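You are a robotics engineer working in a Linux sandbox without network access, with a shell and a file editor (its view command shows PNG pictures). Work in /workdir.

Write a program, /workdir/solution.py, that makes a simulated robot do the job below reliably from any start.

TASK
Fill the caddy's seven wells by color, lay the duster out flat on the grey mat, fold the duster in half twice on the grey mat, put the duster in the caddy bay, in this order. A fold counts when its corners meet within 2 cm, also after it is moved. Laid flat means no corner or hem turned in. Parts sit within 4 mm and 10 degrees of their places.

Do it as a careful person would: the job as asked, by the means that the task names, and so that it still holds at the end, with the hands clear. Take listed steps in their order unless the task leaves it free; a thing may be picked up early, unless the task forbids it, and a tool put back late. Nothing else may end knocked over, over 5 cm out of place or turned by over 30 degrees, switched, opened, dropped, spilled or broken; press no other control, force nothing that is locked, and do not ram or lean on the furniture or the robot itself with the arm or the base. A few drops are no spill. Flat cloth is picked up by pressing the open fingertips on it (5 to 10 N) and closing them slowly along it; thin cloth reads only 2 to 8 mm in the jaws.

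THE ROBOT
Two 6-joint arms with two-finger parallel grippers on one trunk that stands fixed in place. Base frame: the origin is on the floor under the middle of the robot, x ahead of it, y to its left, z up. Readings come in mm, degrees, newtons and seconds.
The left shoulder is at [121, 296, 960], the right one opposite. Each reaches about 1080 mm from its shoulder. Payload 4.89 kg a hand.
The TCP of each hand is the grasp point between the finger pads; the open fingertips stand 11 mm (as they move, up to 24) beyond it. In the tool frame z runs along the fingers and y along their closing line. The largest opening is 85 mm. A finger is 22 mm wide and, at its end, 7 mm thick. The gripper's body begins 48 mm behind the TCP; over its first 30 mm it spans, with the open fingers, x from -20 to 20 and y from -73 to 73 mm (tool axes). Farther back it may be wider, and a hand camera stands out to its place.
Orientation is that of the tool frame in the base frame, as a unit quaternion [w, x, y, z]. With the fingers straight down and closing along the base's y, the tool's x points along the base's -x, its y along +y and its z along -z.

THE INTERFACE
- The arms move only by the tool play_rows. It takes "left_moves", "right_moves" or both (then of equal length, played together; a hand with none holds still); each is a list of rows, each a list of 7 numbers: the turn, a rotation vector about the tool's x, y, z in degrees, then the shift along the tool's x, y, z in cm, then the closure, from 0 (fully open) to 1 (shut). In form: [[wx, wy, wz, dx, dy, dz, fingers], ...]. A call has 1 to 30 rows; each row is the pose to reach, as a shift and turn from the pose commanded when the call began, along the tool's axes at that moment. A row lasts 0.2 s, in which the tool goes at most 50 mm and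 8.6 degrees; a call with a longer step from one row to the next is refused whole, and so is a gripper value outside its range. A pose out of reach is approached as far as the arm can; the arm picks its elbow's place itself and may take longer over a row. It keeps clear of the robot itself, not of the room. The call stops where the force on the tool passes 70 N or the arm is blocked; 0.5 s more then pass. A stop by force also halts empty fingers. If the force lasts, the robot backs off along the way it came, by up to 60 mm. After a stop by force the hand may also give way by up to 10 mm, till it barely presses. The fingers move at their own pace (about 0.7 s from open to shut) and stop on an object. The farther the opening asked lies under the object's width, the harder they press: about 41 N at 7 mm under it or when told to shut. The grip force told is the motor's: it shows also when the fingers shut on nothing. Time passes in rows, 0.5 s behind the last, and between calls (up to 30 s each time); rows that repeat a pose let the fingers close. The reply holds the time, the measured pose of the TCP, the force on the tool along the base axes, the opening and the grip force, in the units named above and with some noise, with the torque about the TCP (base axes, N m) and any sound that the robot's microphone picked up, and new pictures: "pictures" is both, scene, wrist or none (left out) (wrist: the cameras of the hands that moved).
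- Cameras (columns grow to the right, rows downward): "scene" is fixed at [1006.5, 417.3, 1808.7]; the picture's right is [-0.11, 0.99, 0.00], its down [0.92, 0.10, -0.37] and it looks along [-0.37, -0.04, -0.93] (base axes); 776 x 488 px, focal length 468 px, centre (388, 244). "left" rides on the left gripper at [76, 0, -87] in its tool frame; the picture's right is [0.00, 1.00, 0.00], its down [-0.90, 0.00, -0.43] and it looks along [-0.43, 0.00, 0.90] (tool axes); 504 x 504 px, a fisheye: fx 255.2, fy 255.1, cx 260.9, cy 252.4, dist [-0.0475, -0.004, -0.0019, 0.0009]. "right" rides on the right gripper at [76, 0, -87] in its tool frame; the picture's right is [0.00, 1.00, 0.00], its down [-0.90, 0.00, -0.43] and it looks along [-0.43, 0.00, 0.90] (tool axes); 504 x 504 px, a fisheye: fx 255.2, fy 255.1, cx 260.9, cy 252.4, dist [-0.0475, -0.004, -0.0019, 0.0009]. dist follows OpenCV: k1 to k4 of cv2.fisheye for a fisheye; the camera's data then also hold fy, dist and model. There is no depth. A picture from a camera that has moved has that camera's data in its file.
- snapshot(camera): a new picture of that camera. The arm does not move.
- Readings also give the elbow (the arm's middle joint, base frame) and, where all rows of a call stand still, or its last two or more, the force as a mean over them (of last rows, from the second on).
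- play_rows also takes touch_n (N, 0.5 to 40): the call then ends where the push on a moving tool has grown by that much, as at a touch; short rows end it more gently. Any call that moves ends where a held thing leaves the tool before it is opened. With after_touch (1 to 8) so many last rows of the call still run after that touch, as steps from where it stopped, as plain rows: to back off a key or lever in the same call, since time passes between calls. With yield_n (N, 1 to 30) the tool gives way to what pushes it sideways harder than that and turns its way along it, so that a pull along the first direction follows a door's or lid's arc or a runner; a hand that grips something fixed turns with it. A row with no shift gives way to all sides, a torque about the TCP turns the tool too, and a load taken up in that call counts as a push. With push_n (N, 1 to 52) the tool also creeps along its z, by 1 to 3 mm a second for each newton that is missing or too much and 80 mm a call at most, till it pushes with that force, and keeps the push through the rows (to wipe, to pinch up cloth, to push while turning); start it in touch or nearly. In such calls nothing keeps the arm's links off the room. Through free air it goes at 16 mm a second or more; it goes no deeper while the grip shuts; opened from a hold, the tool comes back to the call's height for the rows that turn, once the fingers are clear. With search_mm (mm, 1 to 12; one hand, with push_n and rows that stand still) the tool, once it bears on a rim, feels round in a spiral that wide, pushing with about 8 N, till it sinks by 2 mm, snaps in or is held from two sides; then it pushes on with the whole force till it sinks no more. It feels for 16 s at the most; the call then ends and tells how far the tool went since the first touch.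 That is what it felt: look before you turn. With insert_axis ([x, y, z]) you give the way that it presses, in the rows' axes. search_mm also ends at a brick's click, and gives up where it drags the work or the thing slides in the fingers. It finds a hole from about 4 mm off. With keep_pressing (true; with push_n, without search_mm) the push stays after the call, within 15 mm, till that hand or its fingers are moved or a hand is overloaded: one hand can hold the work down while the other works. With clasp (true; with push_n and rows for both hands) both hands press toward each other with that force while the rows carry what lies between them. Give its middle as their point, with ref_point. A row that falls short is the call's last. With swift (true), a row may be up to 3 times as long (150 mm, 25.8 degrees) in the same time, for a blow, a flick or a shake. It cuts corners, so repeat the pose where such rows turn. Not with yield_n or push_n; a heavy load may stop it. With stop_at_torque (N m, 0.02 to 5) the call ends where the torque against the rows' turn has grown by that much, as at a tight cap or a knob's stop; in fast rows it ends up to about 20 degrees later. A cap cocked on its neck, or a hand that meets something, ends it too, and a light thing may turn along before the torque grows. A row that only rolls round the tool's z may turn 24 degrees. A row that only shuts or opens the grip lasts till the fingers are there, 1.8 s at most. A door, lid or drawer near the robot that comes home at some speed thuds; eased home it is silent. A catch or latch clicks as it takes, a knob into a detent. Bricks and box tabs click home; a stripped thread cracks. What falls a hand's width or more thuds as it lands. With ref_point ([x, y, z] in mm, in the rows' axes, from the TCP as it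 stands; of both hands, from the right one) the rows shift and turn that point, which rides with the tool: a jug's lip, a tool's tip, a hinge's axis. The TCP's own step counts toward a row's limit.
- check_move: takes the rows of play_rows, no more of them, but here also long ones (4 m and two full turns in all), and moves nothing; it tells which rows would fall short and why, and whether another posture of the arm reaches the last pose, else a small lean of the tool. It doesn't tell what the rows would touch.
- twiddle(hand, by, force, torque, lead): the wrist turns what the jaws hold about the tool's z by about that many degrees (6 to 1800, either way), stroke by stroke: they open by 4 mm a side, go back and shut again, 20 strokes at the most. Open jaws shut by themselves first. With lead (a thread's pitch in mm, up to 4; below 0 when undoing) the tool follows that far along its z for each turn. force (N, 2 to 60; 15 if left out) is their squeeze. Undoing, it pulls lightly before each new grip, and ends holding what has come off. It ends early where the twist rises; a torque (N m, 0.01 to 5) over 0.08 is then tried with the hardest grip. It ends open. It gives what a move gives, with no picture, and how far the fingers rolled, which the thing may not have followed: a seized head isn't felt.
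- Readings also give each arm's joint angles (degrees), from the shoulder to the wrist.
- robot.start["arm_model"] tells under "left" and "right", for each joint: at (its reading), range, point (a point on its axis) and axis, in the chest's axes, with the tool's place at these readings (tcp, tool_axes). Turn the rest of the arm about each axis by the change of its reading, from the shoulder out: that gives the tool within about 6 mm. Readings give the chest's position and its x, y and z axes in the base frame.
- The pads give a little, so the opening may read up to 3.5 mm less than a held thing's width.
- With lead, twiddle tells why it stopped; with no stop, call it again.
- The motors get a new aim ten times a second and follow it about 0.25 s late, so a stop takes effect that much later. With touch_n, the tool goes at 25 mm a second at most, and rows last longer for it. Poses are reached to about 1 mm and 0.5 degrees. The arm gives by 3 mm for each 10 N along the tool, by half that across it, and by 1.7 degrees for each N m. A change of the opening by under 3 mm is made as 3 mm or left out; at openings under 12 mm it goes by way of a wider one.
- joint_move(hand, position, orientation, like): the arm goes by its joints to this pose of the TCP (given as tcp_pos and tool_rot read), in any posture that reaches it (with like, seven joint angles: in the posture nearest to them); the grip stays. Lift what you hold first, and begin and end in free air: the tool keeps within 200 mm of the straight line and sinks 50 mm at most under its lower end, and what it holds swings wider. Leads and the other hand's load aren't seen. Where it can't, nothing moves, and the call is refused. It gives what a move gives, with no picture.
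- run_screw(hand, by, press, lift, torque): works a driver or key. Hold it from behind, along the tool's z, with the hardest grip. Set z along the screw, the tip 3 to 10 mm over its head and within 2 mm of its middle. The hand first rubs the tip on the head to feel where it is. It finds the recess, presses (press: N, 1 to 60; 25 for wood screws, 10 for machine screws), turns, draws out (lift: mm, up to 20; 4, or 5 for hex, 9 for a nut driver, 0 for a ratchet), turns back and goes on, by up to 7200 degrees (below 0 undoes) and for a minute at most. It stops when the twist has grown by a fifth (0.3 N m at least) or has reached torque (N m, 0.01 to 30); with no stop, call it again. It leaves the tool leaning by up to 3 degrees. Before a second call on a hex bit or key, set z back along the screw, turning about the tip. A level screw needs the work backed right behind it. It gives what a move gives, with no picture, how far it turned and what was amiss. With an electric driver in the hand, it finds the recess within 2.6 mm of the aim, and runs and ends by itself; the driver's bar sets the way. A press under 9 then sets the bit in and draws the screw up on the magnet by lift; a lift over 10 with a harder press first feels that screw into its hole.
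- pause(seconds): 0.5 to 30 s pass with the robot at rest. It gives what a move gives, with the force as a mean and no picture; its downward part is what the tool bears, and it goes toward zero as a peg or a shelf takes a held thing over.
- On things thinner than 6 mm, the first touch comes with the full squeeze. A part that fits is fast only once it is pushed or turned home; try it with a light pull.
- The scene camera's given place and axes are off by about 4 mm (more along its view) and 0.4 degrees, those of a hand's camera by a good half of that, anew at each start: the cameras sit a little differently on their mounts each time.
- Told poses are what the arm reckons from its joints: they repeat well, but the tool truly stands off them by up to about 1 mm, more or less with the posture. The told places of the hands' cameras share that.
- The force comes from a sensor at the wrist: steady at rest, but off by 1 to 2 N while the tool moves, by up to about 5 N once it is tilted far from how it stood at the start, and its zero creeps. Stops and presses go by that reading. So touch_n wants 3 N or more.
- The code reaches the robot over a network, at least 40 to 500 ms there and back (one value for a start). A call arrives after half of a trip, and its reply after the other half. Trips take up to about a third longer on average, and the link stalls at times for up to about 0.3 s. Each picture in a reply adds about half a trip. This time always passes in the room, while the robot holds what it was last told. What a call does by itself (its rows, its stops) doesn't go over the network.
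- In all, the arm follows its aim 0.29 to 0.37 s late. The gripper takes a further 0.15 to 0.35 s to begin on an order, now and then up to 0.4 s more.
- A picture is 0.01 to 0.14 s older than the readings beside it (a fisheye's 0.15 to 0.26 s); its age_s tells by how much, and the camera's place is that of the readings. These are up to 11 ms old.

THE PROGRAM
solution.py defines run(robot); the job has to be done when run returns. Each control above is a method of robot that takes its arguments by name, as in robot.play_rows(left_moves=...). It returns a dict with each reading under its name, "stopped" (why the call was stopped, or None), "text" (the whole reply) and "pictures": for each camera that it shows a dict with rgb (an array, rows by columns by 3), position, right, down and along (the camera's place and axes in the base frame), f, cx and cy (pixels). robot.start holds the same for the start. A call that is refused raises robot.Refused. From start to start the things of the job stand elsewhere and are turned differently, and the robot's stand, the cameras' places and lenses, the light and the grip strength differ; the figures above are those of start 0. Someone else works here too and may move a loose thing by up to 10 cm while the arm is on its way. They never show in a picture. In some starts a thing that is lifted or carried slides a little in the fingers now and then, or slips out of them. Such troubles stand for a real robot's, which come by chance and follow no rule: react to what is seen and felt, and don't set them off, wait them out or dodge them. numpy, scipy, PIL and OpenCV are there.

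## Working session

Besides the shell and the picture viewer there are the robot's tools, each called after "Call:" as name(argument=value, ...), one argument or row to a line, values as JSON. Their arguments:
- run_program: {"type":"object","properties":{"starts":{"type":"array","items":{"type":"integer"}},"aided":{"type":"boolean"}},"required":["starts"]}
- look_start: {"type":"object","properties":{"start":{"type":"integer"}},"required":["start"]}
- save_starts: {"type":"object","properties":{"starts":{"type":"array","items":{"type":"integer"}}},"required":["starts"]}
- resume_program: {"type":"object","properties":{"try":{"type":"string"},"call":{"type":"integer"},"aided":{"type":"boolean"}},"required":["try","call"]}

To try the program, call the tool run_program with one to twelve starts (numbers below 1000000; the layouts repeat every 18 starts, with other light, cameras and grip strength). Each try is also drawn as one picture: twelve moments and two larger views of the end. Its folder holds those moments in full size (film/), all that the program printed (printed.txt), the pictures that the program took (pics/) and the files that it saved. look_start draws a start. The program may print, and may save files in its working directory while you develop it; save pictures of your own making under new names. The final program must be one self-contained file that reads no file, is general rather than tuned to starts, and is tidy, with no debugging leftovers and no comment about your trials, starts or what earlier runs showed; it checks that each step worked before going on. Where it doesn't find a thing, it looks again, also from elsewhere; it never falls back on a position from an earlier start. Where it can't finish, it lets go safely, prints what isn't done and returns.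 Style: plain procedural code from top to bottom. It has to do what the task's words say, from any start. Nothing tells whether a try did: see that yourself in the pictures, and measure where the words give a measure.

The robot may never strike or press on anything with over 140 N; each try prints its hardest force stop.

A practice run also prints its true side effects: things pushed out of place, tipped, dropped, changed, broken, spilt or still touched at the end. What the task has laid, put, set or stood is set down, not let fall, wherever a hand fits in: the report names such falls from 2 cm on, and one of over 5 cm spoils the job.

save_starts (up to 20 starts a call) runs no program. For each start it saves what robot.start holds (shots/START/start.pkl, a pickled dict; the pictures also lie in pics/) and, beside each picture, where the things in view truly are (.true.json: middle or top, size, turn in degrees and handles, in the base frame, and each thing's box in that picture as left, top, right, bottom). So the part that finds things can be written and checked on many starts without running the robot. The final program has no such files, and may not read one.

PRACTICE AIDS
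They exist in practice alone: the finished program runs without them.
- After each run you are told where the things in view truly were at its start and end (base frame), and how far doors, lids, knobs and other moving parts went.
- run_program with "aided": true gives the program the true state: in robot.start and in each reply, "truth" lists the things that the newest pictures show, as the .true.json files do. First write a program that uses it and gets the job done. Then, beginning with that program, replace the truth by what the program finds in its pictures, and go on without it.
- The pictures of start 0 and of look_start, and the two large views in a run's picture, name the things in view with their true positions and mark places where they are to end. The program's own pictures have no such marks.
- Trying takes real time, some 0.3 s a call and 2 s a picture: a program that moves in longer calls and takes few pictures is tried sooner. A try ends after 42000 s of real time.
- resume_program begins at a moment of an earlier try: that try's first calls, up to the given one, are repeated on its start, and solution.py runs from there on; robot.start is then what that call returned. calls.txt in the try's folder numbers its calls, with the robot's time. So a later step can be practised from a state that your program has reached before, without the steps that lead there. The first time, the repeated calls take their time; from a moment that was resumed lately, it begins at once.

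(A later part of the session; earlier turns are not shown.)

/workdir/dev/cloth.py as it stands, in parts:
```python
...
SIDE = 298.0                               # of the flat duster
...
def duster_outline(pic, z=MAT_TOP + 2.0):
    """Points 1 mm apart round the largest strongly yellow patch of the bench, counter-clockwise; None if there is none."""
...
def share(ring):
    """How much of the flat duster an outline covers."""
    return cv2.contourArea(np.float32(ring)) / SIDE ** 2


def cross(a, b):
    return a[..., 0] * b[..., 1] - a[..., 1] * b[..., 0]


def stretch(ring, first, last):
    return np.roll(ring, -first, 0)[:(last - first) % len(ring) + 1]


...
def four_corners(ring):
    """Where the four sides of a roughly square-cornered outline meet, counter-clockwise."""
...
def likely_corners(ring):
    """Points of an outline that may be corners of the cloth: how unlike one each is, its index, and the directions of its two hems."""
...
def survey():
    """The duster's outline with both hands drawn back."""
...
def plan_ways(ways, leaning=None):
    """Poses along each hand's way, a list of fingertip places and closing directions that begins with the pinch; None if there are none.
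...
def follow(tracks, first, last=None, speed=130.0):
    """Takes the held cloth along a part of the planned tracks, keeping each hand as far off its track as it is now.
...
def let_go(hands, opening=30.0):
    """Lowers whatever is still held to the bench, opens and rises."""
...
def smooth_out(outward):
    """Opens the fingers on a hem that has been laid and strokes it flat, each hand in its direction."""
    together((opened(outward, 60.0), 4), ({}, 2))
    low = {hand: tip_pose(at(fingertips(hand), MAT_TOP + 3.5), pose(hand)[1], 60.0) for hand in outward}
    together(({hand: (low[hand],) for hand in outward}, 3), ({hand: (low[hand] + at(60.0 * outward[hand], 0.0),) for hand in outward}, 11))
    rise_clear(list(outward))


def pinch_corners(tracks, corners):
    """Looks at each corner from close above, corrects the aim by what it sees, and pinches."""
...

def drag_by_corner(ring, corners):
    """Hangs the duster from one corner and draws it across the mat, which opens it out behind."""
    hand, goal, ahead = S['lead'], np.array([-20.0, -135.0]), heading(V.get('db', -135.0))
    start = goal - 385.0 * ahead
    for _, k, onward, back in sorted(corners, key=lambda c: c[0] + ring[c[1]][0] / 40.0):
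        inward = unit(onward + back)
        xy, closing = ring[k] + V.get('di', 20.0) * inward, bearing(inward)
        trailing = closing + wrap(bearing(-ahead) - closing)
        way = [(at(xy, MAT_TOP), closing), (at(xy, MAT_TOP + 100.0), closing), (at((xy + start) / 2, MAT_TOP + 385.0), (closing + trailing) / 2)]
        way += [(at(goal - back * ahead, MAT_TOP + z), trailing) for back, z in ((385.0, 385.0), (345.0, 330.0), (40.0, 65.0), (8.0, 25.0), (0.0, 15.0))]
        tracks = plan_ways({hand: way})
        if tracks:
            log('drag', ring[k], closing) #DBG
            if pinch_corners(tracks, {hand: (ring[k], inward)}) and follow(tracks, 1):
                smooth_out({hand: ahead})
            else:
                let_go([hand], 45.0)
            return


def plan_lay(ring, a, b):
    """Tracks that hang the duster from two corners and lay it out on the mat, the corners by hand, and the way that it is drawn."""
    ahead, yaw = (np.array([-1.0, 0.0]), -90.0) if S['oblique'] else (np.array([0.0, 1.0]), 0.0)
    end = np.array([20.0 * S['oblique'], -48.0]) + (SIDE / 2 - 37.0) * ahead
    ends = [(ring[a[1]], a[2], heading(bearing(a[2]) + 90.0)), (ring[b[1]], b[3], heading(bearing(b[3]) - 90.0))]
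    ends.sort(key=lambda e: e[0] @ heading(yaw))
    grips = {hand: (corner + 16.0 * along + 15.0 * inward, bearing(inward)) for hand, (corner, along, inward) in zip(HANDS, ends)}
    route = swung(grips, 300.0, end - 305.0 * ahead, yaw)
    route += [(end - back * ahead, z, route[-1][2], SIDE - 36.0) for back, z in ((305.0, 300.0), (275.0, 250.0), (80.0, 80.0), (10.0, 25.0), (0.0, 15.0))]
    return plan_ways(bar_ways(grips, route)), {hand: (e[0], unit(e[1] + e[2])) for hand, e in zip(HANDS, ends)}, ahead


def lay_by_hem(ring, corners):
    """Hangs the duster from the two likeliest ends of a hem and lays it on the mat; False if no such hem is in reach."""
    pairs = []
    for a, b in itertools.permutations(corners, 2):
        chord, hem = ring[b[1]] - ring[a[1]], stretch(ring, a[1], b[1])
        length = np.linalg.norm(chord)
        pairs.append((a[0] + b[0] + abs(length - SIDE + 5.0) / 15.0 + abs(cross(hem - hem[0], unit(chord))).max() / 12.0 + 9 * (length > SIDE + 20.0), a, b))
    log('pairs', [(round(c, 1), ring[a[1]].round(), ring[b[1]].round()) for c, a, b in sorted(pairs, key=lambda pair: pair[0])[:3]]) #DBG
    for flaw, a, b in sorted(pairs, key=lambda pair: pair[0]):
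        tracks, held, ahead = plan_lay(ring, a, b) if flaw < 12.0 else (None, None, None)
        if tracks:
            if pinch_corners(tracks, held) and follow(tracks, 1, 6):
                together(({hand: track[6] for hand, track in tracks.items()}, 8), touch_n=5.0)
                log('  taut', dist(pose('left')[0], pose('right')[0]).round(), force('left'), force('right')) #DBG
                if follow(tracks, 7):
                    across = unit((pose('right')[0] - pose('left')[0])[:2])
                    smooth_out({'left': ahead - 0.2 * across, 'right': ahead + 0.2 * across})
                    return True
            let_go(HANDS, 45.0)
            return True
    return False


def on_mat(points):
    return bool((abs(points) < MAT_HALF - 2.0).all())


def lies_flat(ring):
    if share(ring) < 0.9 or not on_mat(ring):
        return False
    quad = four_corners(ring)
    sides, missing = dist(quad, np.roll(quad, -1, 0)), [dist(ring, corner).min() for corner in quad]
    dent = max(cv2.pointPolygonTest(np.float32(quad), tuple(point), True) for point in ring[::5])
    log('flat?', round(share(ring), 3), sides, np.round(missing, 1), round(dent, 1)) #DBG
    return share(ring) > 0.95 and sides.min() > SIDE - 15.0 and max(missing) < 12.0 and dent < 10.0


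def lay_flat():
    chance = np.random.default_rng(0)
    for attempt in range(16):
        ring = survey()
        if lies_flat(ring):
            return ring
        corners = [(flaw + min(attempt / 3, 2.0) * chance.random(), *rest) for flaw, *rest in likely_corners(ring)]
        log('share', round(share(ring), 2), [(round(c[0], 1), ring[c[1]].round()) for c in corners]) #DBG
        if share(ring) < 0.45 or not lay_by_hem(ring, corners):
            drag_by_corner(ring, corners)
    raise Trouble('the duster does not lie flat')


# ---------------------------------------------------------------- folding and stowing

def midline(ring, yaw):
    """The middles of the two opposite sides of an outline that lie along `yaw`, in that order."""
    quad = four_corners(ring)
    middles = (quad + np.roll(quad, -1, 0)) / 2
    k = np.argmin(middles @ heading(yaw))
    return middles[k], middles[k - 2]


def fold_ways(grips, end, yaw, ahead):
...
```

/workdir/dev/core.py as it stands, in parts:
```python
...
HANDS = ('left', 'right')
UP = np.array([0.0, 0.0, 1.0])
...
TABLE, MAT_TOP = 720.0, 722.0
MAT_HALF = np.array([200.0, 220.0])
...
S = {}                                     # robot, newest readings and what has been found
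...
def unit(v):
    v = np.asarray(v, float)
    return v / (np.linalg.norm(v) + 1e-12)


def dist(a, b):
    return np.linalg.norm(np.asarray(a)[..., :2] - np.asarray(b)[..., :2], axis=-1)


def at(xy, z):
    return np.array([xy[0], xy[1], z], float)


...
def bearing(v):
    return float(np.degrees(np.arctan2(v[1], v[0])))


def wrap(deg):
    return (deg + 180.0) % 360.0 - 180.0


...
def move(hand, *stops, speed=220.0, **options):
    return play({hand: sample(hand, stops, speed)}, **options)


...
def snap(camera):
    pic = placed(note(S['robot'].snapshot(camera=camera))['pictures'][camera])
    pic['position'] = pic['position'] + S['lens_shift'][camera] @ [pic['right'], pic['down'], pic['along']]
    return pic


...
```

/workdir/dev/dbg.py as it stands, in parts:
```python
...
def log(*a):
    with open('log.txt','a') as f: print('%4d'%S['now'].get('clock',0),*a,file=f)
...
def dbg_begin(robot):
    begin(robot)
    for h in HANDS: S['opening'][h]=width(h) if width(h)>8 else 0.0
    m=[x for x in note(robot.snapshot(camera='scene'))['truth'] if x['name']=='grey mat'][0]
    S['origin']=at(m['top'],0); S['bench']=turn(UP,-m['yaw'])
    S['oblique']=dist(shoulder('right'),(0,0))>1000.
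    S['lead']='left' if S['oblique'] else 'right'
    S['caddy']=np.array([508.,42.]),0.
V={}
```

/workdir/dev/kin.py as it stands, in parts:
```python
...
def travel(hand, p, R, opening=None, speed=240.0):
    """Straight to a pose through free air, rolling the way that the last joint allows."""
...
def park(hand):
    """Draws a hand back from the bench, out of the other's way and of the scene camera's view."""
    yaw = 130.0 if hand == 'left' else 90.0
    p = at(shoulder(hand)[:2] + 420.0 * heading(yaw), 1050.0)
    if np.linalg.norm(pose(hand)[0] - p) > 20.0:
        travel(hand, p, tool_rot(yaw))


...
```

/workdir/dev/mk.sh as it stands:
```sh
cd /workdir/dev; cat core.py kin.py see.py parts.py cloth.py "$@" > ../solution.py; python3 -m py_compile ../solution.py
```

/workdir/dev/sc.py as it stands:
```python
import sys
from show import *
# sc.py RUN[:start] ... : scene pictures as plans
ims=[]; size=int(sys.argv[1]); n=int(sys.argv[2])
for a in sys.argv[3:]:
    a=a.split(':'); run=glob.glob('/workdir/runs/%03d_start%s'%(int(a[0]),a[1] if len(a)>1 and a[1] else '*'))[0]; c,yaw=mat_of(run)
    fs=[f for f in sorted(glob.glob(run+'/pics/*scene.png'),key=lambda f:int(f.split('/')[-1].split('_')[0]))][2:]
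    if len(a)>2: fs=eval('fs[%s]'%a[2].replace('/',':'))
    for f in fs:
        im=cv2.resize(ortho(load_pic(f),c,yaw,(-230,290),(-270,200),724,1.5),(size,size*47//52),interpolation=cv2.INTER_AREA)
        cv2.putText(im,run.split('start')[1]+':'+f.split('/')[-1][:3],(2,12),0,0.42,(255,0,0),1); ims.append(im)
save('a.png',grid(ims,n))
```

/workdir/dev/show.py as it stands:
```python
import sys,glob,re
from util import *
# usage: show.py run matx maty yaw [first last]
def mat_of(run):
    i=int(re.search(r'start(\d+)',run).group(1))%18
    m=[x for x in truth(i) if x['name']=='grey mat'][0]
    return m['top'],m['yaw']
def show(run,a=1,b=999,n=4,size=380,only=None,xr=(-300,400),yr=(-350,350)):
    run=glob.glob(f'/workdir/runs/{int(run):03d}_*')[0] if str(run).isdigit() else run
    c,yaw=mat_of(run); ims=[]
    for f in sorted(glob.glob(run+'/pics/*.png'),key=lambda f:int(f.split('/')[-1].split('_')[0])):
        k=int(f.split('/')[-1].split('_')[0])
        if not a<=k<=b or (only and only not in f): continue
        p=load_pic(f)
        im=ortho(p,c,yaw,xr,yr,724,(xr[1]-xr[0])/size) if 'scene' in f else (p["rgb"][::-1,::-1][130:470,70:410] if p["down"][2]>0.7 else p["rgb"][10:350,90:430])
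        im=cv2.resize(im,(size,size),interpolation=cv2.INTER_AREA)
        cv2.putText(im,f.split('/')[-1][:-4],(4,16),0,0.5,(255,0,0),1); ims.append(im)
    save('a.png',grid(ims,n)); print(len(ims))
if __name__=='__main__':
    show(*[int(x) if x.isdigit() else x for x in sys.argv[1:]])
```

Call:
run_program(
  starts=[0,1,2,6],
  aided=true,
)

```text
start 0: the program ran to its end; ended at 53 s after 23 calls; force stops 0; side effects: none; picture: runs/062_start0/film.png
truly, at the start (base frame, mm): paint pot middle [902.0, 544.0, 746.0], turned -174.0 degrees; paint pot middle [1018.0, 430.0, 746.0], turned 88.0 degrees; paint pot middle [834.0, 450.0, 746.0], turned -53.0 degrees; wax stick middle [976.0, 555.0, 745.0], turned -111.0 degrees; wax stick middle [899.0, 426.0, 745.0], turned 79.0 degrees; wax stick middle [957.0, 597.0, 745.0], turned 116.0 degrees; wax stick middle [907.0, 341.0, 745.0], turned 9.0 degrees; duster middle [750.0, 270.0, 736.0], its own corners [[678.0, 295.0, 721.0], [650.0, 208.0, 721.0], [849.0, 327.0, 722.0], [785.0, 398.0, 722.0]], 35% lying open; grey mat top [582.0, 547.0, 722.0], turned -45.0 degrees; caddy bay top [862.0, 108.0, 726.0], turned -45.0 degrees
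truly, at the end (base frame, mm): paint pot middle [902.0, 544.0, 746.0], turned -174.0 degrees; paint pot middle [1018.0, 430.0, 746.0], turned 88.0 degrees; paint pot middle [834.0, 450.0, 746.0], turned -53.0 degrees; wax stick middle [976.0, 555.0, 745.0], turned -111.0 degrees; wax stick middle [899.0, 426.0, 745.0], turned 79.0 degrees; wax stick middle [957.0, 597.0, 745.0], turned 116.0 degrees; wax stick middle [907.0, 341.0, 745.0], turned 9.0 degrees; duster middle [603.0, 463.0, 732.0], its own corners [[672.0, 426.0, 723.0], [761.0, 478.0, 726.0], [669.0, 559.0, 723.0], [414.0, 463.0, 724.0]], 50% lying open; grey mat top [582.0, 547.0, 722.0], turned -45.0 degrees; caddy bay top [862.0, 108.0, 726.0], turned -45.0 degrees; folded work shorts middle [71.0, 1007.0, 744.0], turned -44.0 degrees; folded work shorts middle [63.0, 1006.0, 728.0], turned -46.0 degrees; work shorts middle [310.0, 776.0, 746.0], its own corners (two of the hem, then the upper outer ends) [[384.0, 811.0, 721.0], [265.0, 680.0, 721.0], [314.0, 787.0, 741.0], [342.0, 773.0, 748.0]], the middle of its top edge [389.0, 798.0, 744.0], 21% lying open

start 1: the program ran to its end; ended at 119 s after 43 calls; force stops 0; side effects: none; picture: runs/062_start1/film.png
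truly, at the start (base frame, mm): paint pot middle [1038.0, -258.0, 746.0], turned 143.0 degrees; paint pot middle [924.0, -332.0, 746.0], turned -59.0 degrees; paint pot middle [851.0, -309.0, 746.0], turned 107.0 degrees; wax stick middle [900.0, -214.0, 745.0], turned -147.0 degrees; wax stick middle [949.0, -224.0, 745.0], turned -159.0 degrees; wax stick middle [1002.0, -322.0, 745.0], turned 23.0 degrees; wax stick middle [954.0, -394.0, 745.0], turned -109.0 degrees; duster middle [661.0, -273.0, 737.0], its own corners [[633.0, -238.0, 721.0], [553.0, -273.0, 721.0], [793.0, -291.0, 721.0], [759.0, -189.0, 722.0]], 32% lying open; grey mat top [798.0, 25.0, 722.0], turned -90.0 degrees; caddy bay top [686.0, -483.0, 726.0], turned -90.0 degrees
truly, at the end (base frame, mm): paint pot middle [1038.0, -258.0, 746.0], turned 143.0 degrees; paint pot middle [924.0, -332.0, 746.0], turned -59.0 degrees; paint pot middle [851.0, -309.0, 746.0], turned 107.0 degrees; wax stick middle [872.0, -199.0, 730.0], turned -139.0 degrees; wax stick middle [921.0, -211.0, 730.0], turned 34.0 degrees; wax stick middle [1002.0, -322.0, 745.0], turned 23.0 degrees; wax stick middle [954.0, -394.0, 745.0], turned -109.0 degrees; duster middle [779.0, 44.0, 724.0], its own corners [[633.0, 185.0, 723.0], [640.0, -108.0, 725.0], [895.0, -69.0, 723.0], [907.0, 166.0, 738.0]], 91% lying open; grey mat top [798.0, 25.0, 722.0], turned -90.0 degrees; caddy bay top [686.0, -483.0, 726.0], turned -90.0 degrees; touch-up caddy middle [748.0, -483.0, 738.0], turned -90.0 degrees

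start 2: the program ran to its end; ended at 60 s after 23 calls; force stops 0; side effects: none; picture: runs/062_start2/film.png
truly, at the start (base frame, mm): paint pot middle [976.0, 505.0, 746.0], turned -54.0 degrees; paint pot middle [882.0, 413.0, 746.0], turned -129.0 degrees; paint pot middle [1037.0, 422.0, 746.0], turned 6.0 degrees; wax stick middle [801.0, 396.0, 745.0], turned -110.0 degrees; wax stick middle [822.0, 462.0, 745.0], turned 156.0 degrees; wax stick middle [890.0, 506.0, 745.0], turned -163.0 degrees; wax stick middle [864.0, 334.0, 745.0], turned 61.0 degrees; duster middle [702.0, 249.0, 734.0], its own corners [[645.0, 282.0, 721.0], [618.0, 176.0, 721.0], [809.0, 311.0, 722.0], [704.0, 382.0, 722.0]], 36% lying open; grey mat top [582.0, 547.0, 722.0], turned -45.0 degrees; caddy bay top [862.0, 108.0, 726.0], turned -45.0 degrees
truly, at the end (base frame, mm): paint pot middle [976.0, 505.0, 746.0], turned -54.0 degrees; paint pot middle [882.0, 413.0, 746.0], turned -129.0 degrees; paint pot middle [1037.0, 422.0, 746.0], turned 6.0 degrees; wax stick middle [801.0, 396.0, 745.0], turned -110.0 degrees; wax stick middle [776.0, 464.0, 731.0], turned 78.0 degrees; wax stick middle [890.0, 506.0, 745.0], turned -163.0 degrees; wax stick middle [864.0, 334.0, 745.0], turned 61.0 degrees; duster middle [620.0, 468.0, 729.0], its own corners [[669.0, 476.0, 729.0], [812.0, 454.0, 733.0], [679.0, 514.0, 723.0], [424.0, 468.0, 723.0]], 63% lying open; grey mat top [582.0, 547.0, 722.0], turned -45.0 degrees; caddy bay top [862.0, 108.0, 726.0], turned -45.0 degrees; folded work shorts middle [71.0, 1007.0, 744.0], turned -44.0 degrees; folded work shorts middle [63.0, 1006.0, 728.0], turned -46.0 degrees; work shorts middle [310.0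, 776.0, 746.0], its own corners (two of the hem, then the upper outer ends) [[384.0, 811.0, 721.0], [265.0, 680.0, 721.0], [314.0, 787.0, 741.0], [342.0, 773.0, 748.0]], the middle of its top edge [389.0, 798.0, 744.0], 21% lying open

start 6: the program ran to its end; ended at 114 s after 44 calls; force stops 0; side effects: none; picture: runs/062_start6/film.png
truly, at the start (base frame, mm): paint pot middle [918.0, -287.0, 746.0], turned 0.0 degrees; paint pot middle [859.0, -245.0, 746.0], turned -91.0 degrees; paint pot middle [976.0, -399.0, 746.0], turned 124.0 degrees; wax stick middle [851.0, -353.0, 745.0], turned -121.0 degrees; wax stick middle [915.0, -385.0, 745.0], turned 36.0 degrees; wax stick middle [990.0, -343.0, 745.0], turned 77.0 degrees; wax stick middle [832.0, -303.0, 745.0], turned -73.0 degrees; duster middle [671.0, -317.0, 735.0], its own corners [[634.0, -251.0, 721.0], [564.0, -301.0, 721.0], [776.0, -351.0, 721.0], [789.0, -227.0, 722.0]], 37% lying open; grey mat top [798.0, -25.0, 722.0], turned -90.0 degrees; caddy bay top [686.0, -533.0, 726.0], turned -90.0 degrees; touch-up caddy middle [748.0, -533.0, 738.0], turned -90.0 degrees; work shorts middle [768.0, 330.0, 746.0], its own corners (two of the hem, then the upper outer ends) [[845.0, 302.0, 721.0], [668.0, 294.0, 721.0], [779.0, 334.0, 741.0], [789.0, 305.0, 748.0]], the middle of its top edge [840.0, 289.0, 744.0], 21% lying open
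truly, at the end (base frame, mm): paint pot middle [918.0, -287.0, 746.0], turned 0.0 degrees; paint pot middle [859.0, -245.0, 746.0], turned -91.0 degrees; paint pot middle [976.0, -399.0, 746.0], turned 124.0 degrees; wax stick middle [851.0, -353.0, 745.0], turned -121.0 degrees; wax stick middle [915.0, -385.0, 745.0], turned 36.0 degrees; wax stick middle [990.0, -343.0, 745.0], turned 77.0 degrees; wax stick middle [832.0, -303.0, 745.0], turned -73.0 degrees; duster middle [765.0, -2.0, 723.0], its own corners [[897.0, -160.0, 734.0], [609.0, -137.0, 723.0], [634.0, 157.0, 723.0], [897.0, 116.0, 747.0]], 97% lying open; grey mat top [798.0, -25.0, 722.0], turned -90.0 degrees; caddy bay top [686.0, -533.0, 726.0], turned -90.0 degrees; touch-up caddy middle [748.0, -533.0, 738.0], turned -90.0 degrees
```

```bash
cd /workdir; for s in 0 1 2 6; do echo == $s; sed 's/array//g' runs/062_start$s/log.txt | tail -n +3 | cut -c1-150 | grep -v ' corner'; done; python3 dev/sc.py 300 4 62:0 62:2 62:1 62:6
```

```text
== 0
  14 drag [256.11  34.79] -40.971690990502054
  28   gathered [(5.8, 2.0)] 
  52 TRUE survey (149,-22,1) (175,78,4) (53,70,1) (-59,-178,2) top 36.0 open 0.5 pairs 260 all 347 w 60.0 85.2
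  52 share 0.48 [(2.3, ([197., -74.])), (3.8, ([180.,  76.])), (5.7, ([111.,  93.])), (8.6, ([57., 67.])), (2.8, ([ -67., -156.])), (3.5, ([ -22., -19
  52 pairs [(9.1, ([ -22., -193.]), ([197., -74.])), (10.6, ([ -67., -156.]), ([197., -74.])), (11.8, ([111.,  93.]), ([ -67., -156.]))]
== 1
  19 drag [218.8  -42.21] -38.557883909928876
  33   gathered [(7.5, 1.9)] 
  58 TRUE survey (187,-63,1) (238,75,18) (82,50,1) (-47,-168,1) top 48.0 open 0.51 pairs 253 all 374 w 85.2 60.0
  58 share 0.49 [(5.3, ([190., -71.])), (7.5, ([228.,  -5.])), (3.2, ([246.,  89.])), (10.2, ([158.,  79.])), (3.6, ([76., 72.])), (3.8, ([ -52., -149
  58 pairs [(11.7, ([76., 72.]), ([ -52., -149.])), (12.1, ([76., 72.]), ([ -24., -178.])), (13.5, ([ -24., -178.]), ([190., -71.]))]
  85   gathered [(7.9, 7.2), (5.7, 9.6)] 
  95   taut 250.0 [ 2.8 -0.1 -0.1] [-3.1  0.8 -1.4]
 118 TRUE survey (-160,-165,1) (133,-158,3) (94,97,1) (-141,109,16) top 21.0 open 0.91 pairs 275 all 382 w 60.0 60.8
== 2
  15 drag [200.57 -35.74] -23.70666009624624
  36   gathered [(6.8, 2.5)] 
  59 TRUE survey (112,11,7) (228,97,11) (92,45,1) (-56,-168,1) top 31.0 open 0.63 pairs 245 all 388 w 60.5 85.2
  59 share 0.61 [(3.1, ([ -38., -184.])), (3.3, ([213., -48.])), (1.1, ([224.,  88.])), (2.1, ([ 25., 100.]))]
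  59 pairs [(7.2, ([ -38., -184.]), ([213., -48.])), (9.1, ([ 25., 100.]), ([ -38., -184.])), (10.3, ([224.,  88.]), ([ 25., 100.]))]
== 6
  19 drag [209.95  -9.08] -38.51729044833543
  36   gathered [(7.5, 2.0)] 
  60 TRUE survey (218,-130,-1) (190,80,1) (62,8,1) (-60,-184,1) top 38.0 open 0.61 pairs 227 all 363 w 85.1 60.1
  60 share 0.59 [(0.5, ([ 219., -126.])), (4.7, ([196.,  82.])), (3.1, ([153.,  94.])), (5.2, ([53., 55.])), (3.2, ([ -52., -181.]))]
  60 pairs [(6.4, ([ -52., -181.]), ([ 219., -126.])), (11.1, ([ 219., -126.]), ([153.,  94.])), (12.3, ([ 219., -126.]), ([196.,  82.]))]
  82   gathered [(8.1, 9.7), (9.4, 2.0)] 
  91   taut 260.0 [ 3.5 -0.7 -0.5] [-4.2 -0.3 -0.7]
 114 TRUE survey (135,99,12) (112,-189,1) (-182,-164,1) (-141,99,25) top 25.0 open 0.97 pairs 289 all 412 w 60.1 60.1
 114 flat? 0.954 [293.4  296.1  285.48 292.33] [ 5.1  1.8 16.7  2.5] 12.5
```

View /workdir/my/a.png

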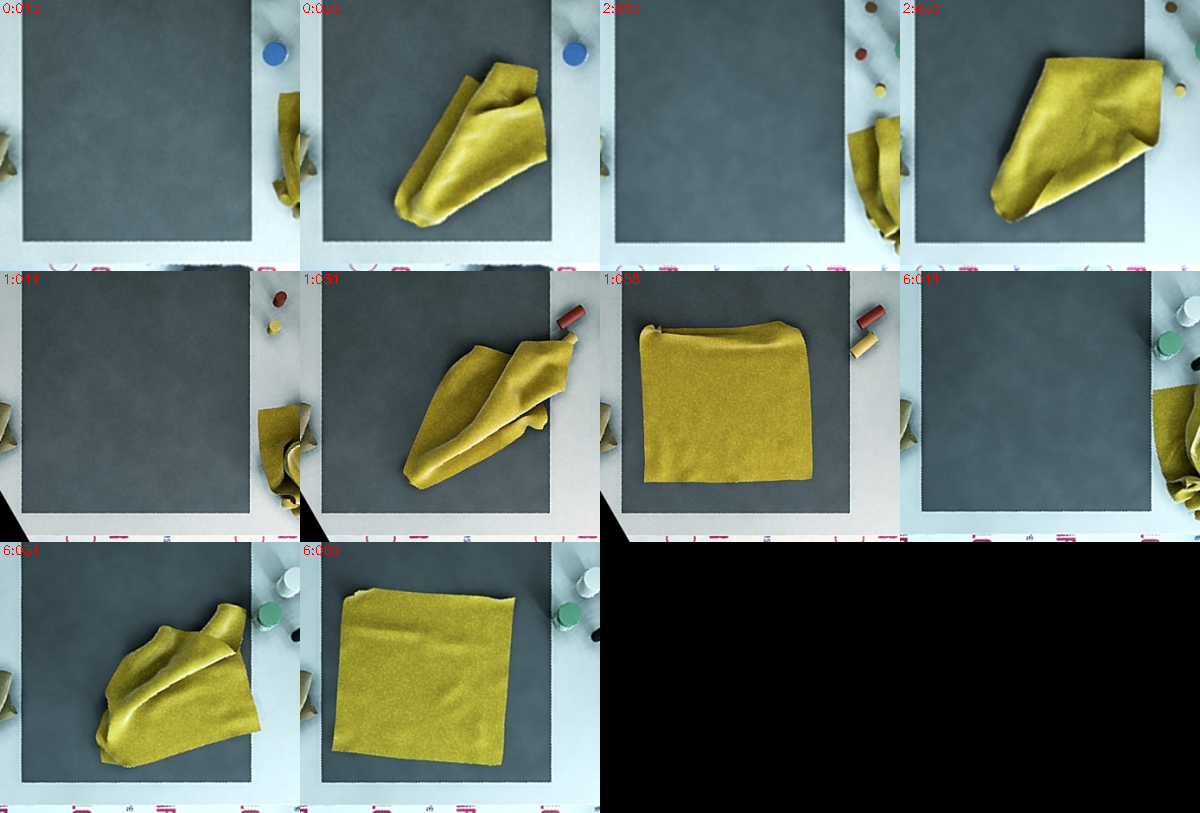

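```bash
cd /workdir; python3 - <<'EOF'
s=open('dev/cloth.py').read()
def sub(a,b,new):
    global s
    i=s.index(a); j=s.index(b,i)
    s=s[:i]+new+s[j:]
sub('def drag_by_corner(','def plan_lay(','''def drag_by_corner(ring, corners):
    """Draws the duster across the mat by one corner, which opens it out behind."""
    hand, goal = S['lead'], np.array([-125.0, -20.0])
    for _, k, onward, back in sorted(corners, key=lambda c: c[0] + ring[c[1]][0] / 40.0):
        inward = unit(onward + back)
        xy, closing = ring[k] + V.get('di', 14.0) * inward, bearing(inward)
        ahead = unit(goal - ring.mean(0))
        trailing = closing + wrap(bearing(-ahead) - closing)
        way = [(at(xy, MAT_TOP), closing), (at(xy, MAT_TOP + 55.0), closing), (at((xy + goal) / 2 + [0.0, 20.0], MAT_TOP + 75.0), trailing)]
        way += [(at(goal - back * ahead, MAT_TOP + z), trailing) for back, z in ((40.0, 55.0), (8.0, 22.0), (0.0, 15.0))]
        tracks = plan_ways({hand: way})
        if tracks:
            log('drag', ring[k], closing) #DBG
            if pinch_corners(tracks, {hand: (ring[k], inward)}) and follow(tracks, 1):
                smooth_out({hand: ahead})
            else:
                let_go([hand], 45.0)
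            return


''')
open('dev/cloth.py','w').write(s)
EOF
cat > dev/e1.py <<'EOF'


def run(robot):
    dbg_begin(robot)
    ring=duster_outline(snap('scene'))
    park('right' if S['oblique'] else 'left')
    drag_by_corner(ring,likely_corners(ring))
    ring=survey(); corners=likely_corners(ring)
    log('share', round(share(ring), 2), [(round(c[0], 1), ring[c[1]].round()) for c in corners])
EOF
sh dev/mk.sh dbg.py e1.py
```

```text
(no output)
```

Call:
run_program(
  starts=[2,4,5,9,10,12],
  aided=true,
)

```text
start 2: the program ran to its end; ended at 27 s after 15 calls; force stops 0; side effects: none; picture: runs/063_start2/film.png
truly, at the start (base frame, mm): paint pot middle [976.0, 505.0, 746.0], turned -54.0 degrees; paint pot middle [882.0, 413.0, 746.0], turned -129.0 degrees; paint pot middle [1037.0, 422.0, 746.0], turned 6.0 degrees; wax stick middle [801.0, 396.0, 745.0], turned -110.0 degrees; wax stick middle [822.0, 462.0, 745.0], turned 156.0 degrees; wax stick middle [890.0, 506.0, 745.0], turned -163.0 degrees; wax stick middle [864.0, 334.0, 745.0], turned 61.0 degrees; duster middle [702.0, 249.0, 734.0], its own corners [[645.0, 282.0, 721.0], [618.0, 176.0, 721.0], [809.0, 311.0, 722.0], [704.0, 382.0, 722.0]], 36% lying open; grey mat top [582.0, 547.0, 722.0], turned -45.0 degrees; caddy bay top [862.0, 108.0, 726.0], turned -45.0 degrees
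truly, at the end (base frame, mm): paint pot middle [976.0, 505.0, 746.0], turned -54.0 degrees; paint pot middle [882.0, 413.0, 746.0], turned -129.0 degrees; paint pot middle [1037.0, 422.0, 746.0], turned 6.0 degrees; wax stick middle [801.0, 396.0, 745.0], turned -110.0 degrees; wax stick middle [822.0, 462.0, 745.0], turned 156.0 degrees; wax stick middle [890.0, 506.0, 745.0], turned -163.0 degrees; wax stick middle [864.0, 334.0, 745.0], turned 61.0 degrees; duster middle [702.0, 249.0, 734.0], its own corners [[645.0, 282.0, 721.0], [618.0, 176.0, 721.0], [809.0, 311.0, 722.0], [704.0, 378.0, 722.0]], 36% lying open; grey mat top [582.0, 547.0, 722.0], turned -45.0 degrees; caddy bay top [862.0, 108.0, 726.0], turned -45.0 degrees; folded work shorts middle [71.0, 1007.0, 744.0], turned -44.0 degrees; folded work shorts middle [63.0, 1006.0, 728.0], turned -46.0 degrees; work shorts middle [310.0, 776.0, 746.0], its own corners (two of the hem, then the upper outer ends) [[384.0, 811.0, 721.0], [265.0, 680.0, 721.0], [314.0, 787.0, 741.0], [342.0, 773.0, 748.0]], the middle of its top edge [389.0, 798.0, 744.0], 21% lying open

start 4: the program ran to its end; ended at 37 s after 17 calls; force stops 0; side effects: none; picture: runs/063_start4/film.png
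truly, at the start (base frame, mm): paint pot middle [943.0, 476.0, 746.0], turned 171.0 degrees; paint pot middle [767.0, 414.0, 746.0], turned -110.0 degrees; paint pot middle [876.0, 512.0, 746.0], turned -42.0 degrees; wax stick middle [897.0, 418.0, 745.0], turned -79.0 degrees; wax stick middle [1024.0, 444.0, 745.0], turned -57.0 degrees; wax stick middle [818.0, 451.0, 745.0], turned 143.0 degrees; wax stick middle [993.0, 343.0, 745.0], turned 149.0 degrees; duster middle [702.0, 254.0, 734.0], its own corners [[618.0, 275.0, 721.0], [609.0, 188.0, 721.0], [796.0, 315.0, 721.0], [699.0, 380.0, 728.0]], 37% lying open; grey mat top [582.0, 547.0, 722.0], turned -45.0 degrees; caddy bay top [862.0, 108.0, 726.0], turned -45.0 degrees; work shorts middle [310.0, 776.0, 746.0], its own corners (two of the hem, then the upper outer ends) [[384.0, 811.0, 721.0], [265.0, 680.0, 721.0], [314.0, 787.0, 741.0], [342.0, 773.0, 748.0]], the middle of its top edge [389.0, 798.0, 744.0], 21% lying open
truly, at the end (base frame, mm): paint pot middle [943.0, 476.0, 746.0], turned 171.0 degrees; paint pot middle [767.0, 414.0, 746.0], turned -110.0 degrees; paint pot middle [876.0, 512.0, 746.0], turned -42.0 degrees; wax stick middle [897.0, 418.0, 745.0], turned -79.0 degrees; wax stick middle [1024.0, 444.0, 745.0], turned -57.0 degrees; wax stick middle [818.0, 451.0, 745.0], turned 143.0 degrees; wax stick middle [993.0, 343.0, 745.0], turned 149.0 degrees; duster middle [565.0, 480.0, 728.0], its own corners [[458.0, 361.0, 723.0], [624.0, 300.0, 723.0], [732.0, 562.0, 723.0], [464.0, 640.0, 731.0]], 79% lying open; grey mat top [582.0, 547.0, 722.0], turned -45.0 degrees; caddy bay top [862.0, 108.0, 726.0], turned -45.0 degrees; folded work shorts middle [71.0, 1007.0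, 744.0], turned -44.0 degrees; folded work shorts middle [63.0, 1006.0, 728.0], turned -46.0 degrees; work shorts middle [310.0, 776.0, 746.0], its own corners (two of the hem, then the upper outer ends) [[384.0, 811.0, 721.0], [265.0, 680.0, 721.0], [314.0, 787.0, 741.0], [342.0, 773.0, 748.0]], the middle of its top edge [389.0, 798.0, 744.0], 21% lying open

start 5: the program ran to its end; ended at 35 s after 16 calls; force stops 0; side effects: none; picture: runs/063_start5/film.png
truly, at the start (base frame, mm): paint pot middle [936.0, 420.0, 746.0], turned 73.0 degrees; paint pot middle [863.0, 346.0, 746.0], turned -86.0 degrees; paint pot middle [847.0, 468.0, 746.0], turned -79.0 degrees; wax stick middle [1041.0, 483.0, 745.0], turned 9.0 degrees; wax stick middle [928.0, 497.0, 745.0], turned 20.0 degrees; wax stick middle [898.0, 585.0, 745.0], turned -138.0 degrees; wax stick middle [793.0, 375.0, 745.0], turned -44.0 degrees; duster middle [707.0, 240.0, 736.0], its own corners [[630.0, 251.0, 721.0], [630.0, 160.0, 721.0], [795.0, 315.0, 721.0], [693.0, 367.0, 722.0]], 36% lying open; grey mat top [582.0, 547.0, 722.0], turned -45.0 degrees; caddy bay top [862.0, 108.0, 726.0], turned -45.0 degrees; work shorts middle [310.0, 776.0, 746.0], its own corners (two of the hem, then the upper outer ends) [[384.0, 811.0, 721.0], [265.0, 680.0, 721.0], [314.0, 787.0, 741.0], [342.0, 773.0, 748.0]], the middle of its top edge [389.0, 799.0, 744.0], 21% lying open; touch-up caddy middle [906.0, 152.0, 738.0], turned -45.0 degrees
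truly, at the end (base frame, mm): paint pot middle [936.0, 420.0, 746.0], turned 73.0 degrees; paint pot middle [863.0, 346.0, 746.0], turned -86.0 degrees; paint pot middle [847.0, 468.0, 746.0], turned -79.0 degrees; wax stick middle [1041.0, 483.0, 745.0], turned 9.0 degrees; wax stick middle [928.0, 497.0, 745.0], turned 20.0 degrees; wax stick middle [898.0, 585.0, 745.0], turned -138.0 degrees; wax stick middle [793.0, 375.0, 745.0], turned -44.0 degrees; duster middle [705.0, 242.0, 734.0], its own corners [[626.0, 251.0, 721.0], [630.0, 160.0, 721.0], [795.0, 315.0, 721.0], [687.0, 368.0, 721.0]], 38% lying open; grey mat top [582.0, 547.0, 722.0], turned -45.0 degrees; caddy bay top [862.0, 108.0, 726.0], turned -45.0 degrees; folded work shorts middle [71.0, 1007.0, 744.0], turned -44.0 degrees; folded work shorts middle [63.0, 1006.0, 728.0], turned -46.0 degrees; work shorts middle [310.0, 776.0, 746.0], its own corners (two of the hem, then the upper outer ends) [[384.0, 811.0, 721.0], [265.0, 680.0, 721.0], [314.0, 787.0, 741.0], [342.0, 773.0, 748.0]], the middle of its top edge [389.0, 799.0, 744.0], 21% lying open

start 9: the program ran to its end; ended at 30 s after 15 calls; force stops 0; side effects: none; picture: runs/063_start9/film.png
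truly, at the start (base frame, mm): paint pot middle [837.0, -380.0, 746.0], turned 84.0 degrees; paint pot middle [1025.0, -562.0, 746.0], turned 155.0 degrees; paint pot middle [904.0, -407.0, 746.0], turned 91.0 degrees; wax stick middle [984.0, -450.0, 745.0], turned -4.0 degrees; wax stick middle [886.0, -360.0, 745.0], turned -100.0 degrees; wax stick middle [1026.0, -389.0, 745.0], turned -118.0 degrees; wax stick middle [878.0, -458.0, 745.0], turned -95.0 degrees; duster middle [693.0, -421.0, 735.0], its own corners [[646.0, -349.0, 721.0], [598.0, -427.0, 720.0], [822.0, -448.0, 721.0], [801.0, -345.0, 722.0]], 34% lying open; grey mat top [798.0, -125.0, 722.0], turned -90.0 degrees; caddy bay top [686.0, -633.0, 726.0], turned -90.0 degrees; touch-up caddy middle [748.0, -633.0, 738.0], turned -90.0 degrees; work shorts middle [768.0, 230.0, 746.0], its own corners (two of the hem, then the upper outer ends) [[845.0, 202.0, 721.0], [668.0, 194.0, 721.0], [779.0, 234.0, 741.0], [789.0, 205.0, 748.0]], the middle of its top edge [840.0, 189.0, 744.0], 21% lying open
truly, at the end (base frame, mm): paint pot middle [837.0, -380.0, 746.0], turned 84.0 degrees; paint pot middle [1025.0, -562.0, 746.0], turned 155.0 degrees; paint pot middle [904.0, -407.0, 746.0], turned 91.0 degrees; wax stick middle [984.0, -450.0, 745.0], turned -4.0 degrees; wax stick middle [886.0, -360.0, 745.0], turned -100.0 degrees; wax stick middle [1026.0, -389.0, 745.0], turned -118.0 degrees; wax stick middle [878.0, -458.0, 745.0], turned -95.0 degrees; duster middle [698.0, -416.0, 733.0], its own corners [[639.0, -343.0, 721.0], [598.0, -427.0, 720.0], [831.0, -443.0, 721.0], [813.0, -339.0, 722.0]], 36% lying open; grey mat top [798.0, -125.0, 722.0], turned -90.0 degrees;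 caddy bay top [686.0, -633.0, 726.0], turned -90.0 degrees

start 10: the program ran to its end; ended at 30 s after 15 calls; force stops 0; side effects: none; picture: runs/063_start10/film.png
truly, at the start (base frame, mm): paint pot middle [1065.0, -381.0, 746.0], turned 90.0 degrees; paint pot middle [1067.0, -164.0, 746.0], turned -118.0 degrees; paint pot middle [944.0, -281.0, 746.0], turned -90.0 degrees; wax stick middle [845.0, -281.0, 745.0], turned -37.0 degrees; wax stick middle [864.0, -209.0, 745.0], turned -16.0 degrees; wax stick middle [821.0, -357.0, 745.0], turned 4.0 degrees; wax stick middle [968.0, -348.0, 745.0], turned -57.0 degrees; duster middle [652.0, -273.0, 734.0], its own corners [[615.0, -212.0, 721.0], [559.0, -262.0, 720.0], [769.0, -301.0, 721.0], [726.0, -175.0, 721.0]], 34% lying open; grey mat top [798.0, 25.0, 722.0], turned -90.0 degrees; caddy bay top [686.0, -483.0, 726.0], turned -90.0 degrees; touch-up caddy middle [748.0, -483.0, 738.0], turned -90.0 degrees
truly, at the end (base frame, mm): paint pot middle [1065.0, -381.0, 746.0], turned 90.0 degrees; paint pot middle [1067.0, -164.0, 746.0], turned -118.0 degrees; paint pot middle [944.0, -281.0, 746.0], turned -90.0 degrees; wax stick middle [845.0, -281.0, 745.0], turned -37.0 degrees; wax stick middle [864.0, -209.0, 745.0], turned -16.0 degrees; wax stick middle [821.0, -357.0, 745.0], turned 4.0 degrees; wax stick middle [968.0, -348.0, 745.0], turned -57.0 degrees; duster middle [652.0, -273.0, 733.0], its own corners [[614.0, -212.0, 721.0], [559.0, -262.0, 720.0], [769.0, -301.0, 721.0], [726.0, -175.0, 721.0]], 34% lying open; grey mat top [798.0, 25.0, 722.0], turned -90.0 degrees; caddy bay top [686.0, -483.0, 726.0], turned -90.0 degrees; touch-up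 caddy middle [748.0, -483.0, 738.0], turned -90.0 degrees

start 12: the program ran to its end; ended at 45 s after 17 calls; force stops 0; side effects: none; picture: runs/063_start12/film.png
truly, at the start (base frame, mm): paint pot middle [1041.0, -430.0, 746.0], turned -14.0 degrees; paint pot middle [967.0, -417.0, 746.0], turned 100.0 degrees; paint pot middle [966.0, -337.0, 746.0], turned -107.0 degrees; wax stick middle [985.0, -276.0, 745.0], turned -5.0 degrees; wax stick middle [842.0, -351.0, 745.0], turned -118.0 degrees; wax stick middle [900.0, -353.0, 745.0], turned 67.0 degrees; wax stick middle [842.0, -272.0, 745.0], turned -175.0 degrees; duster middle [660.0, -335.0, 734.0], its own corners [[606.0, -266.0, 721.0], [552.0, -324.0, 721.0], [777.0, -352.0, 722.0], [774.0, -263.0, 722.0]], 36% lying open; grey mat top [798.0, -25.0, 722.0], turned -90.0 degrees; caddy bay top [686.0, -533.0, 726.0], turned -90.0 degrees; touch-up caddy middle [748.0, -533.0, 738.0], turned -90.0 degrees
truly, at the end (base frame, mm): paint pot middle [1041.0, -430.0, 746.0], turned -14.0 degrees; paint pot middle [967.0, -417.0, 746.0], turned 100.0 degrees; paint pot middle [966.0, -337.0, 746.0], turned -107.0 degrees; wax stick middle [985.0, -276.0, 745.0], turned -5.0 degrees; wax stick middle [842.0, -351.0, 745.0], turned -118.0 degrees; wax stick middle [900.0, -353.0, 745.0], turned 67.0 degrees; wax stick middle [842.0, -272.0, 745.0], turned -175.0 degrees; duster middle [742.0, -58.0, 727.0], its own corners [[575.0, -61.0, 723.0], [656.0, -226.0, 723.0], [928.0, -116.0, 723.0], [784.0, 118.0, 723.0]], 81% lying open; grey mat top [798.0, -25.0, 722.0], turned -90.0 degrees; caddy bay top [686.0, -533.0, 726.0], turned -90.0 degrees
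```

```bash
cd /workdir; for s in 2 4 5 9 10 12; do echo == $s; sed 's/array//g' runs/063_start$s/log.txt | cut -c1-150 | grep -v ' corner\|drag'; done; python3 dev/sc.py 300 3 63:2:-1/ 63:4:-1/ 63:5:-1/ 63:9:-1/ 63:10:-1/ 63:12:-1/
```

```text
== 2
  14   gathered [(7.6, 0.0)] 
  26 TRUE survey (232,-143,-1) (288,-237,-1) (327,-6,0) (206,-33,0) top 55.0 open 0.36 pairs 124 all 233 w 44.8 85.2
  26 share 0.33 [(3.2, ([ 294., -232.])), (9.4, ([ 316., -223.])), (1.4, ([354.,  -1.])), (2.8, ([203., -36.]))]
== 4
  16   gathered [(7.0, 1.6)] 
  36 TRUE survey (44,-219,1) (204,-145,1) (95,117,1) (-149,-18,9) top 38.0 open 0.79 pairs 279 all 375 w 60.8 85.0
  36 share 0.78 [(1.2, ([  40., -219.])), (0.8, ([ 199., -144.])), (0.7, ([ 89., 113.])), (3.3, ([-157.,  -24.]))]
== 5
  21   gathered [(6.7, 0.0)] 
  23 SHORT stopped in row 4 (left hand): the held thing left the tool; the comman []
  34 TRUE survey (240,-178,-1) (308,-240,-1) (315,-13,-1) (201,-52,-1) top 55.0 open 0.38 pairs 120 all 226 w 44.7 85.3
  34 share 0.35 [(5.4, ([ 301., -230.])), (1.1, ([337.,  14.])), (2.9, ([193., -49.])), (5.7, ([ 228., -186.]))]
== 9
  19   gathered [(8.9, 0.0)] 
  29 TRUE survey (218,-159,-1) (302,-200,-2) (318,33,-1) (214,15,0) top 49.0 open 0.36 pairs 105 all 233 w 85.2 44.8
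  29 share 0.32 [(3.2, ([ 324., -205.])), (3.2, ([343.,  27.])), (1.8, ([221.,  14.])), (7.3, ([ 229., -160.])), (7.0, ([ 280., -202.]))]
== 10
  21   gathered [(6.3, 0.0)] 
  30 TRUE survey (237,-184,-1) (287,-239,-2) (326,-29,-1) (200,-72,-1) top 46.0 open 0.34 pairs 133 all 213 w 85.2 45.2
  30 share 0.34 [(5.6, ([ 304., -253.])), (0.8, ([378., -24.])), (3.0, ([214., -77.])), (4.4, ([ 248., -197.]))]
== 12
  23   gathered [(7.8, 2.3)] 
  37 SHORT  ['ach, approached as far as the arm can: row 13 (row 13: joint 3 at its end (1 is at the shoulder); short by 7.0 mm and 0.0 degrees)']
  44 TRUE survey (36,-223,1) (201,-142,1) (91,130,1) (-143,-14,1) top 34.0 open 0.81 pairs 274 all 367 w 85.3 60.9
  44 share 0.8 [(1.0, ([  35., -223.])), (0.9, ([ 197., -145.])), (0.4, ([ 88., 124.])), (3.6, ([-142.,    9.]))]
```

View /workdir/my/a.png

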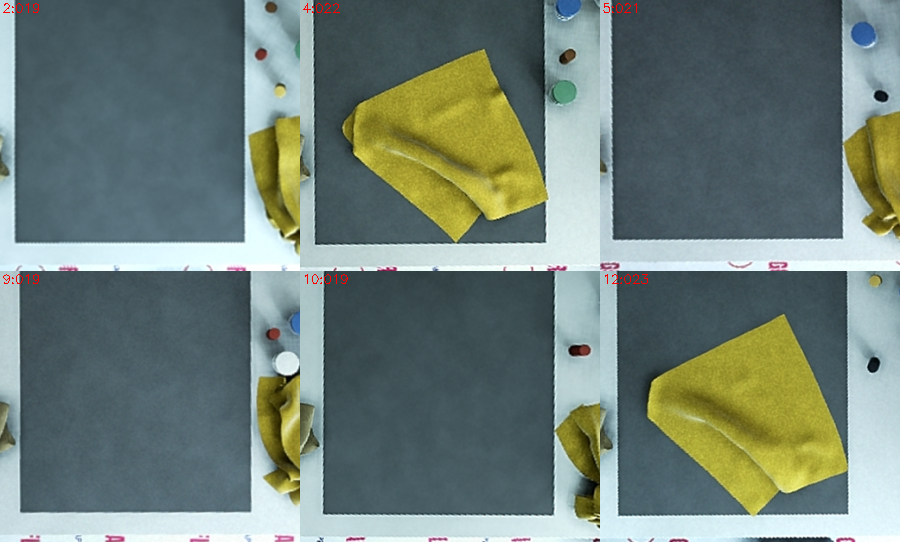

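```bash
cd /workdir; python3 - <<'EOF'
s=open('dev/cloth.py').read()
def sub(a,b,new):
    global s
    i=s.index(a); j=s.index(b,i)
    s=s[:i]+new+s[j:]
s=s.replace("V.get('di', 14.0)","V.get('di', 36.0)").replace("np.array([-125.0, -20.0])","np.array([-110.0, -10.0])")
s=s.replace("""            if pinch_corners(tracks, {hand: (ring[k], inward)}) and follow(tracks, 1):
                smooth_out({hand: ahead})
            else:
                let_go([hand], 45.0)
""","""            if pinch_corners(tracks, {hand: (ring[k], inward)}):
                follow(tracks, 1)
            let_go([hand], 45.0)
""")
s=s.replace("((40.0, 55.0), (8.0, 22.0), (0.0, 15.0))]\n        tracks = plan_ways({hand: way})","((20.0, 55.0), (-5.0, 35.0), (0.0, 18.0))]\n        tracks = plan_ways({hand: way})")
sub("        chord, hem = ring[b[1]]","    log('pairs'","""        chord, hem = ring[b[1]] - ring[a[1]], stretch(ring, a[1], b[1])
        slack, bulge = SIDE - np.linalg.norm(chord), cross(hem - hem[0], unit(chord)).max()
        pairs.append((a[0] + b[0] + max(slack / 50.0, -slack / 4.0 - 2.0) + bulge / 20.0 + 9.0 * (slack > 170.0), a, b))
""")
sub("def on_mat(","def lay_flat(",'''def on_mat(points):
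    return bool((abs(points) < MAT_HALF - 2.0).all())


def corner_lack(ring):
    """The corners that an outline's sides make, and how far it stays from each."""
    quad = four_corners(ring)
    return quad, np.array([dist(ring, corner).min() for corner in quad])


def smooth_corners(ring):
    """Strokes each curled corner outward with shut fingers."""
    quad, lack = corner_lack(ring)
    curled = [k for k in range(4) if lack[k] > 4.0]
    for hand in sorted(HANDS, key=lambda h: h != S['lead']):
        for k in list(curled):
            outward = unit(quad[k] - quad.mean(0))
            tracks = plan_ways({hand: [(at(quad[k] - back * outward, MAT_TOP + 3.5), bearing(outward)) for back in (lack[k] + 45.0, -8.0)]})
            if tracks:
                (p, R), (q, Q) = tracks[hand]
                travel(hand, p + 60.0 * UP, R, 0.0)
                move(hand, (p + 12.0 * UP, R), (p, R, None, 3), (q, Q, None, 12), (q + 60.0 * UP, Q))
                curled.remove(k)
        park(hand)


def lies_flat(ring):
    if share(ring) < 0.88:
        return False
    quad, lack = corner_lack(ring)
    sides = dist(quad, np.roll(quad, -1, 0))
    dent = max(cv2.pointPolygonTest(np.float32(quad), tuple(point), True) for point in ring[::5])
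    log('flat?', round(share(ring), 3), sides.round(), np.round(lack, 1), round(dent, 1)) #DBG
    return share(ring) > 0.945 and sides.min() > SIDE - 13.0 and max(lack) < 9.0 and dent < 8.0 and on_mat(ring)


''')
open('dev/cloth.py','w').write(s)
EOF
cat > dev/e1.py <<'EOF'


def run(robot):
    dbg_begin(robot)
    ring=duster_outline(snap('scene'))
    park('right' if S['oblique'] else 'left')
    drag_by_corner(ring,likely_corners(ring))
    ring=survey(); corners=likely_corners(ring)
    log('share', round(share(ring), 2), [(round(c[0], 1), ring[c[1]].round()) for c in corners])
    if lay_by_hem(ring,corners):
        ring=survey(); lies_flat(ring)
        if share(ring)>.88:
            smooth_corners(ring)
            lies_flat(survey())
EOF
sh dev/mk.sh dbg.py e1.py
```

```text
(no output)
```

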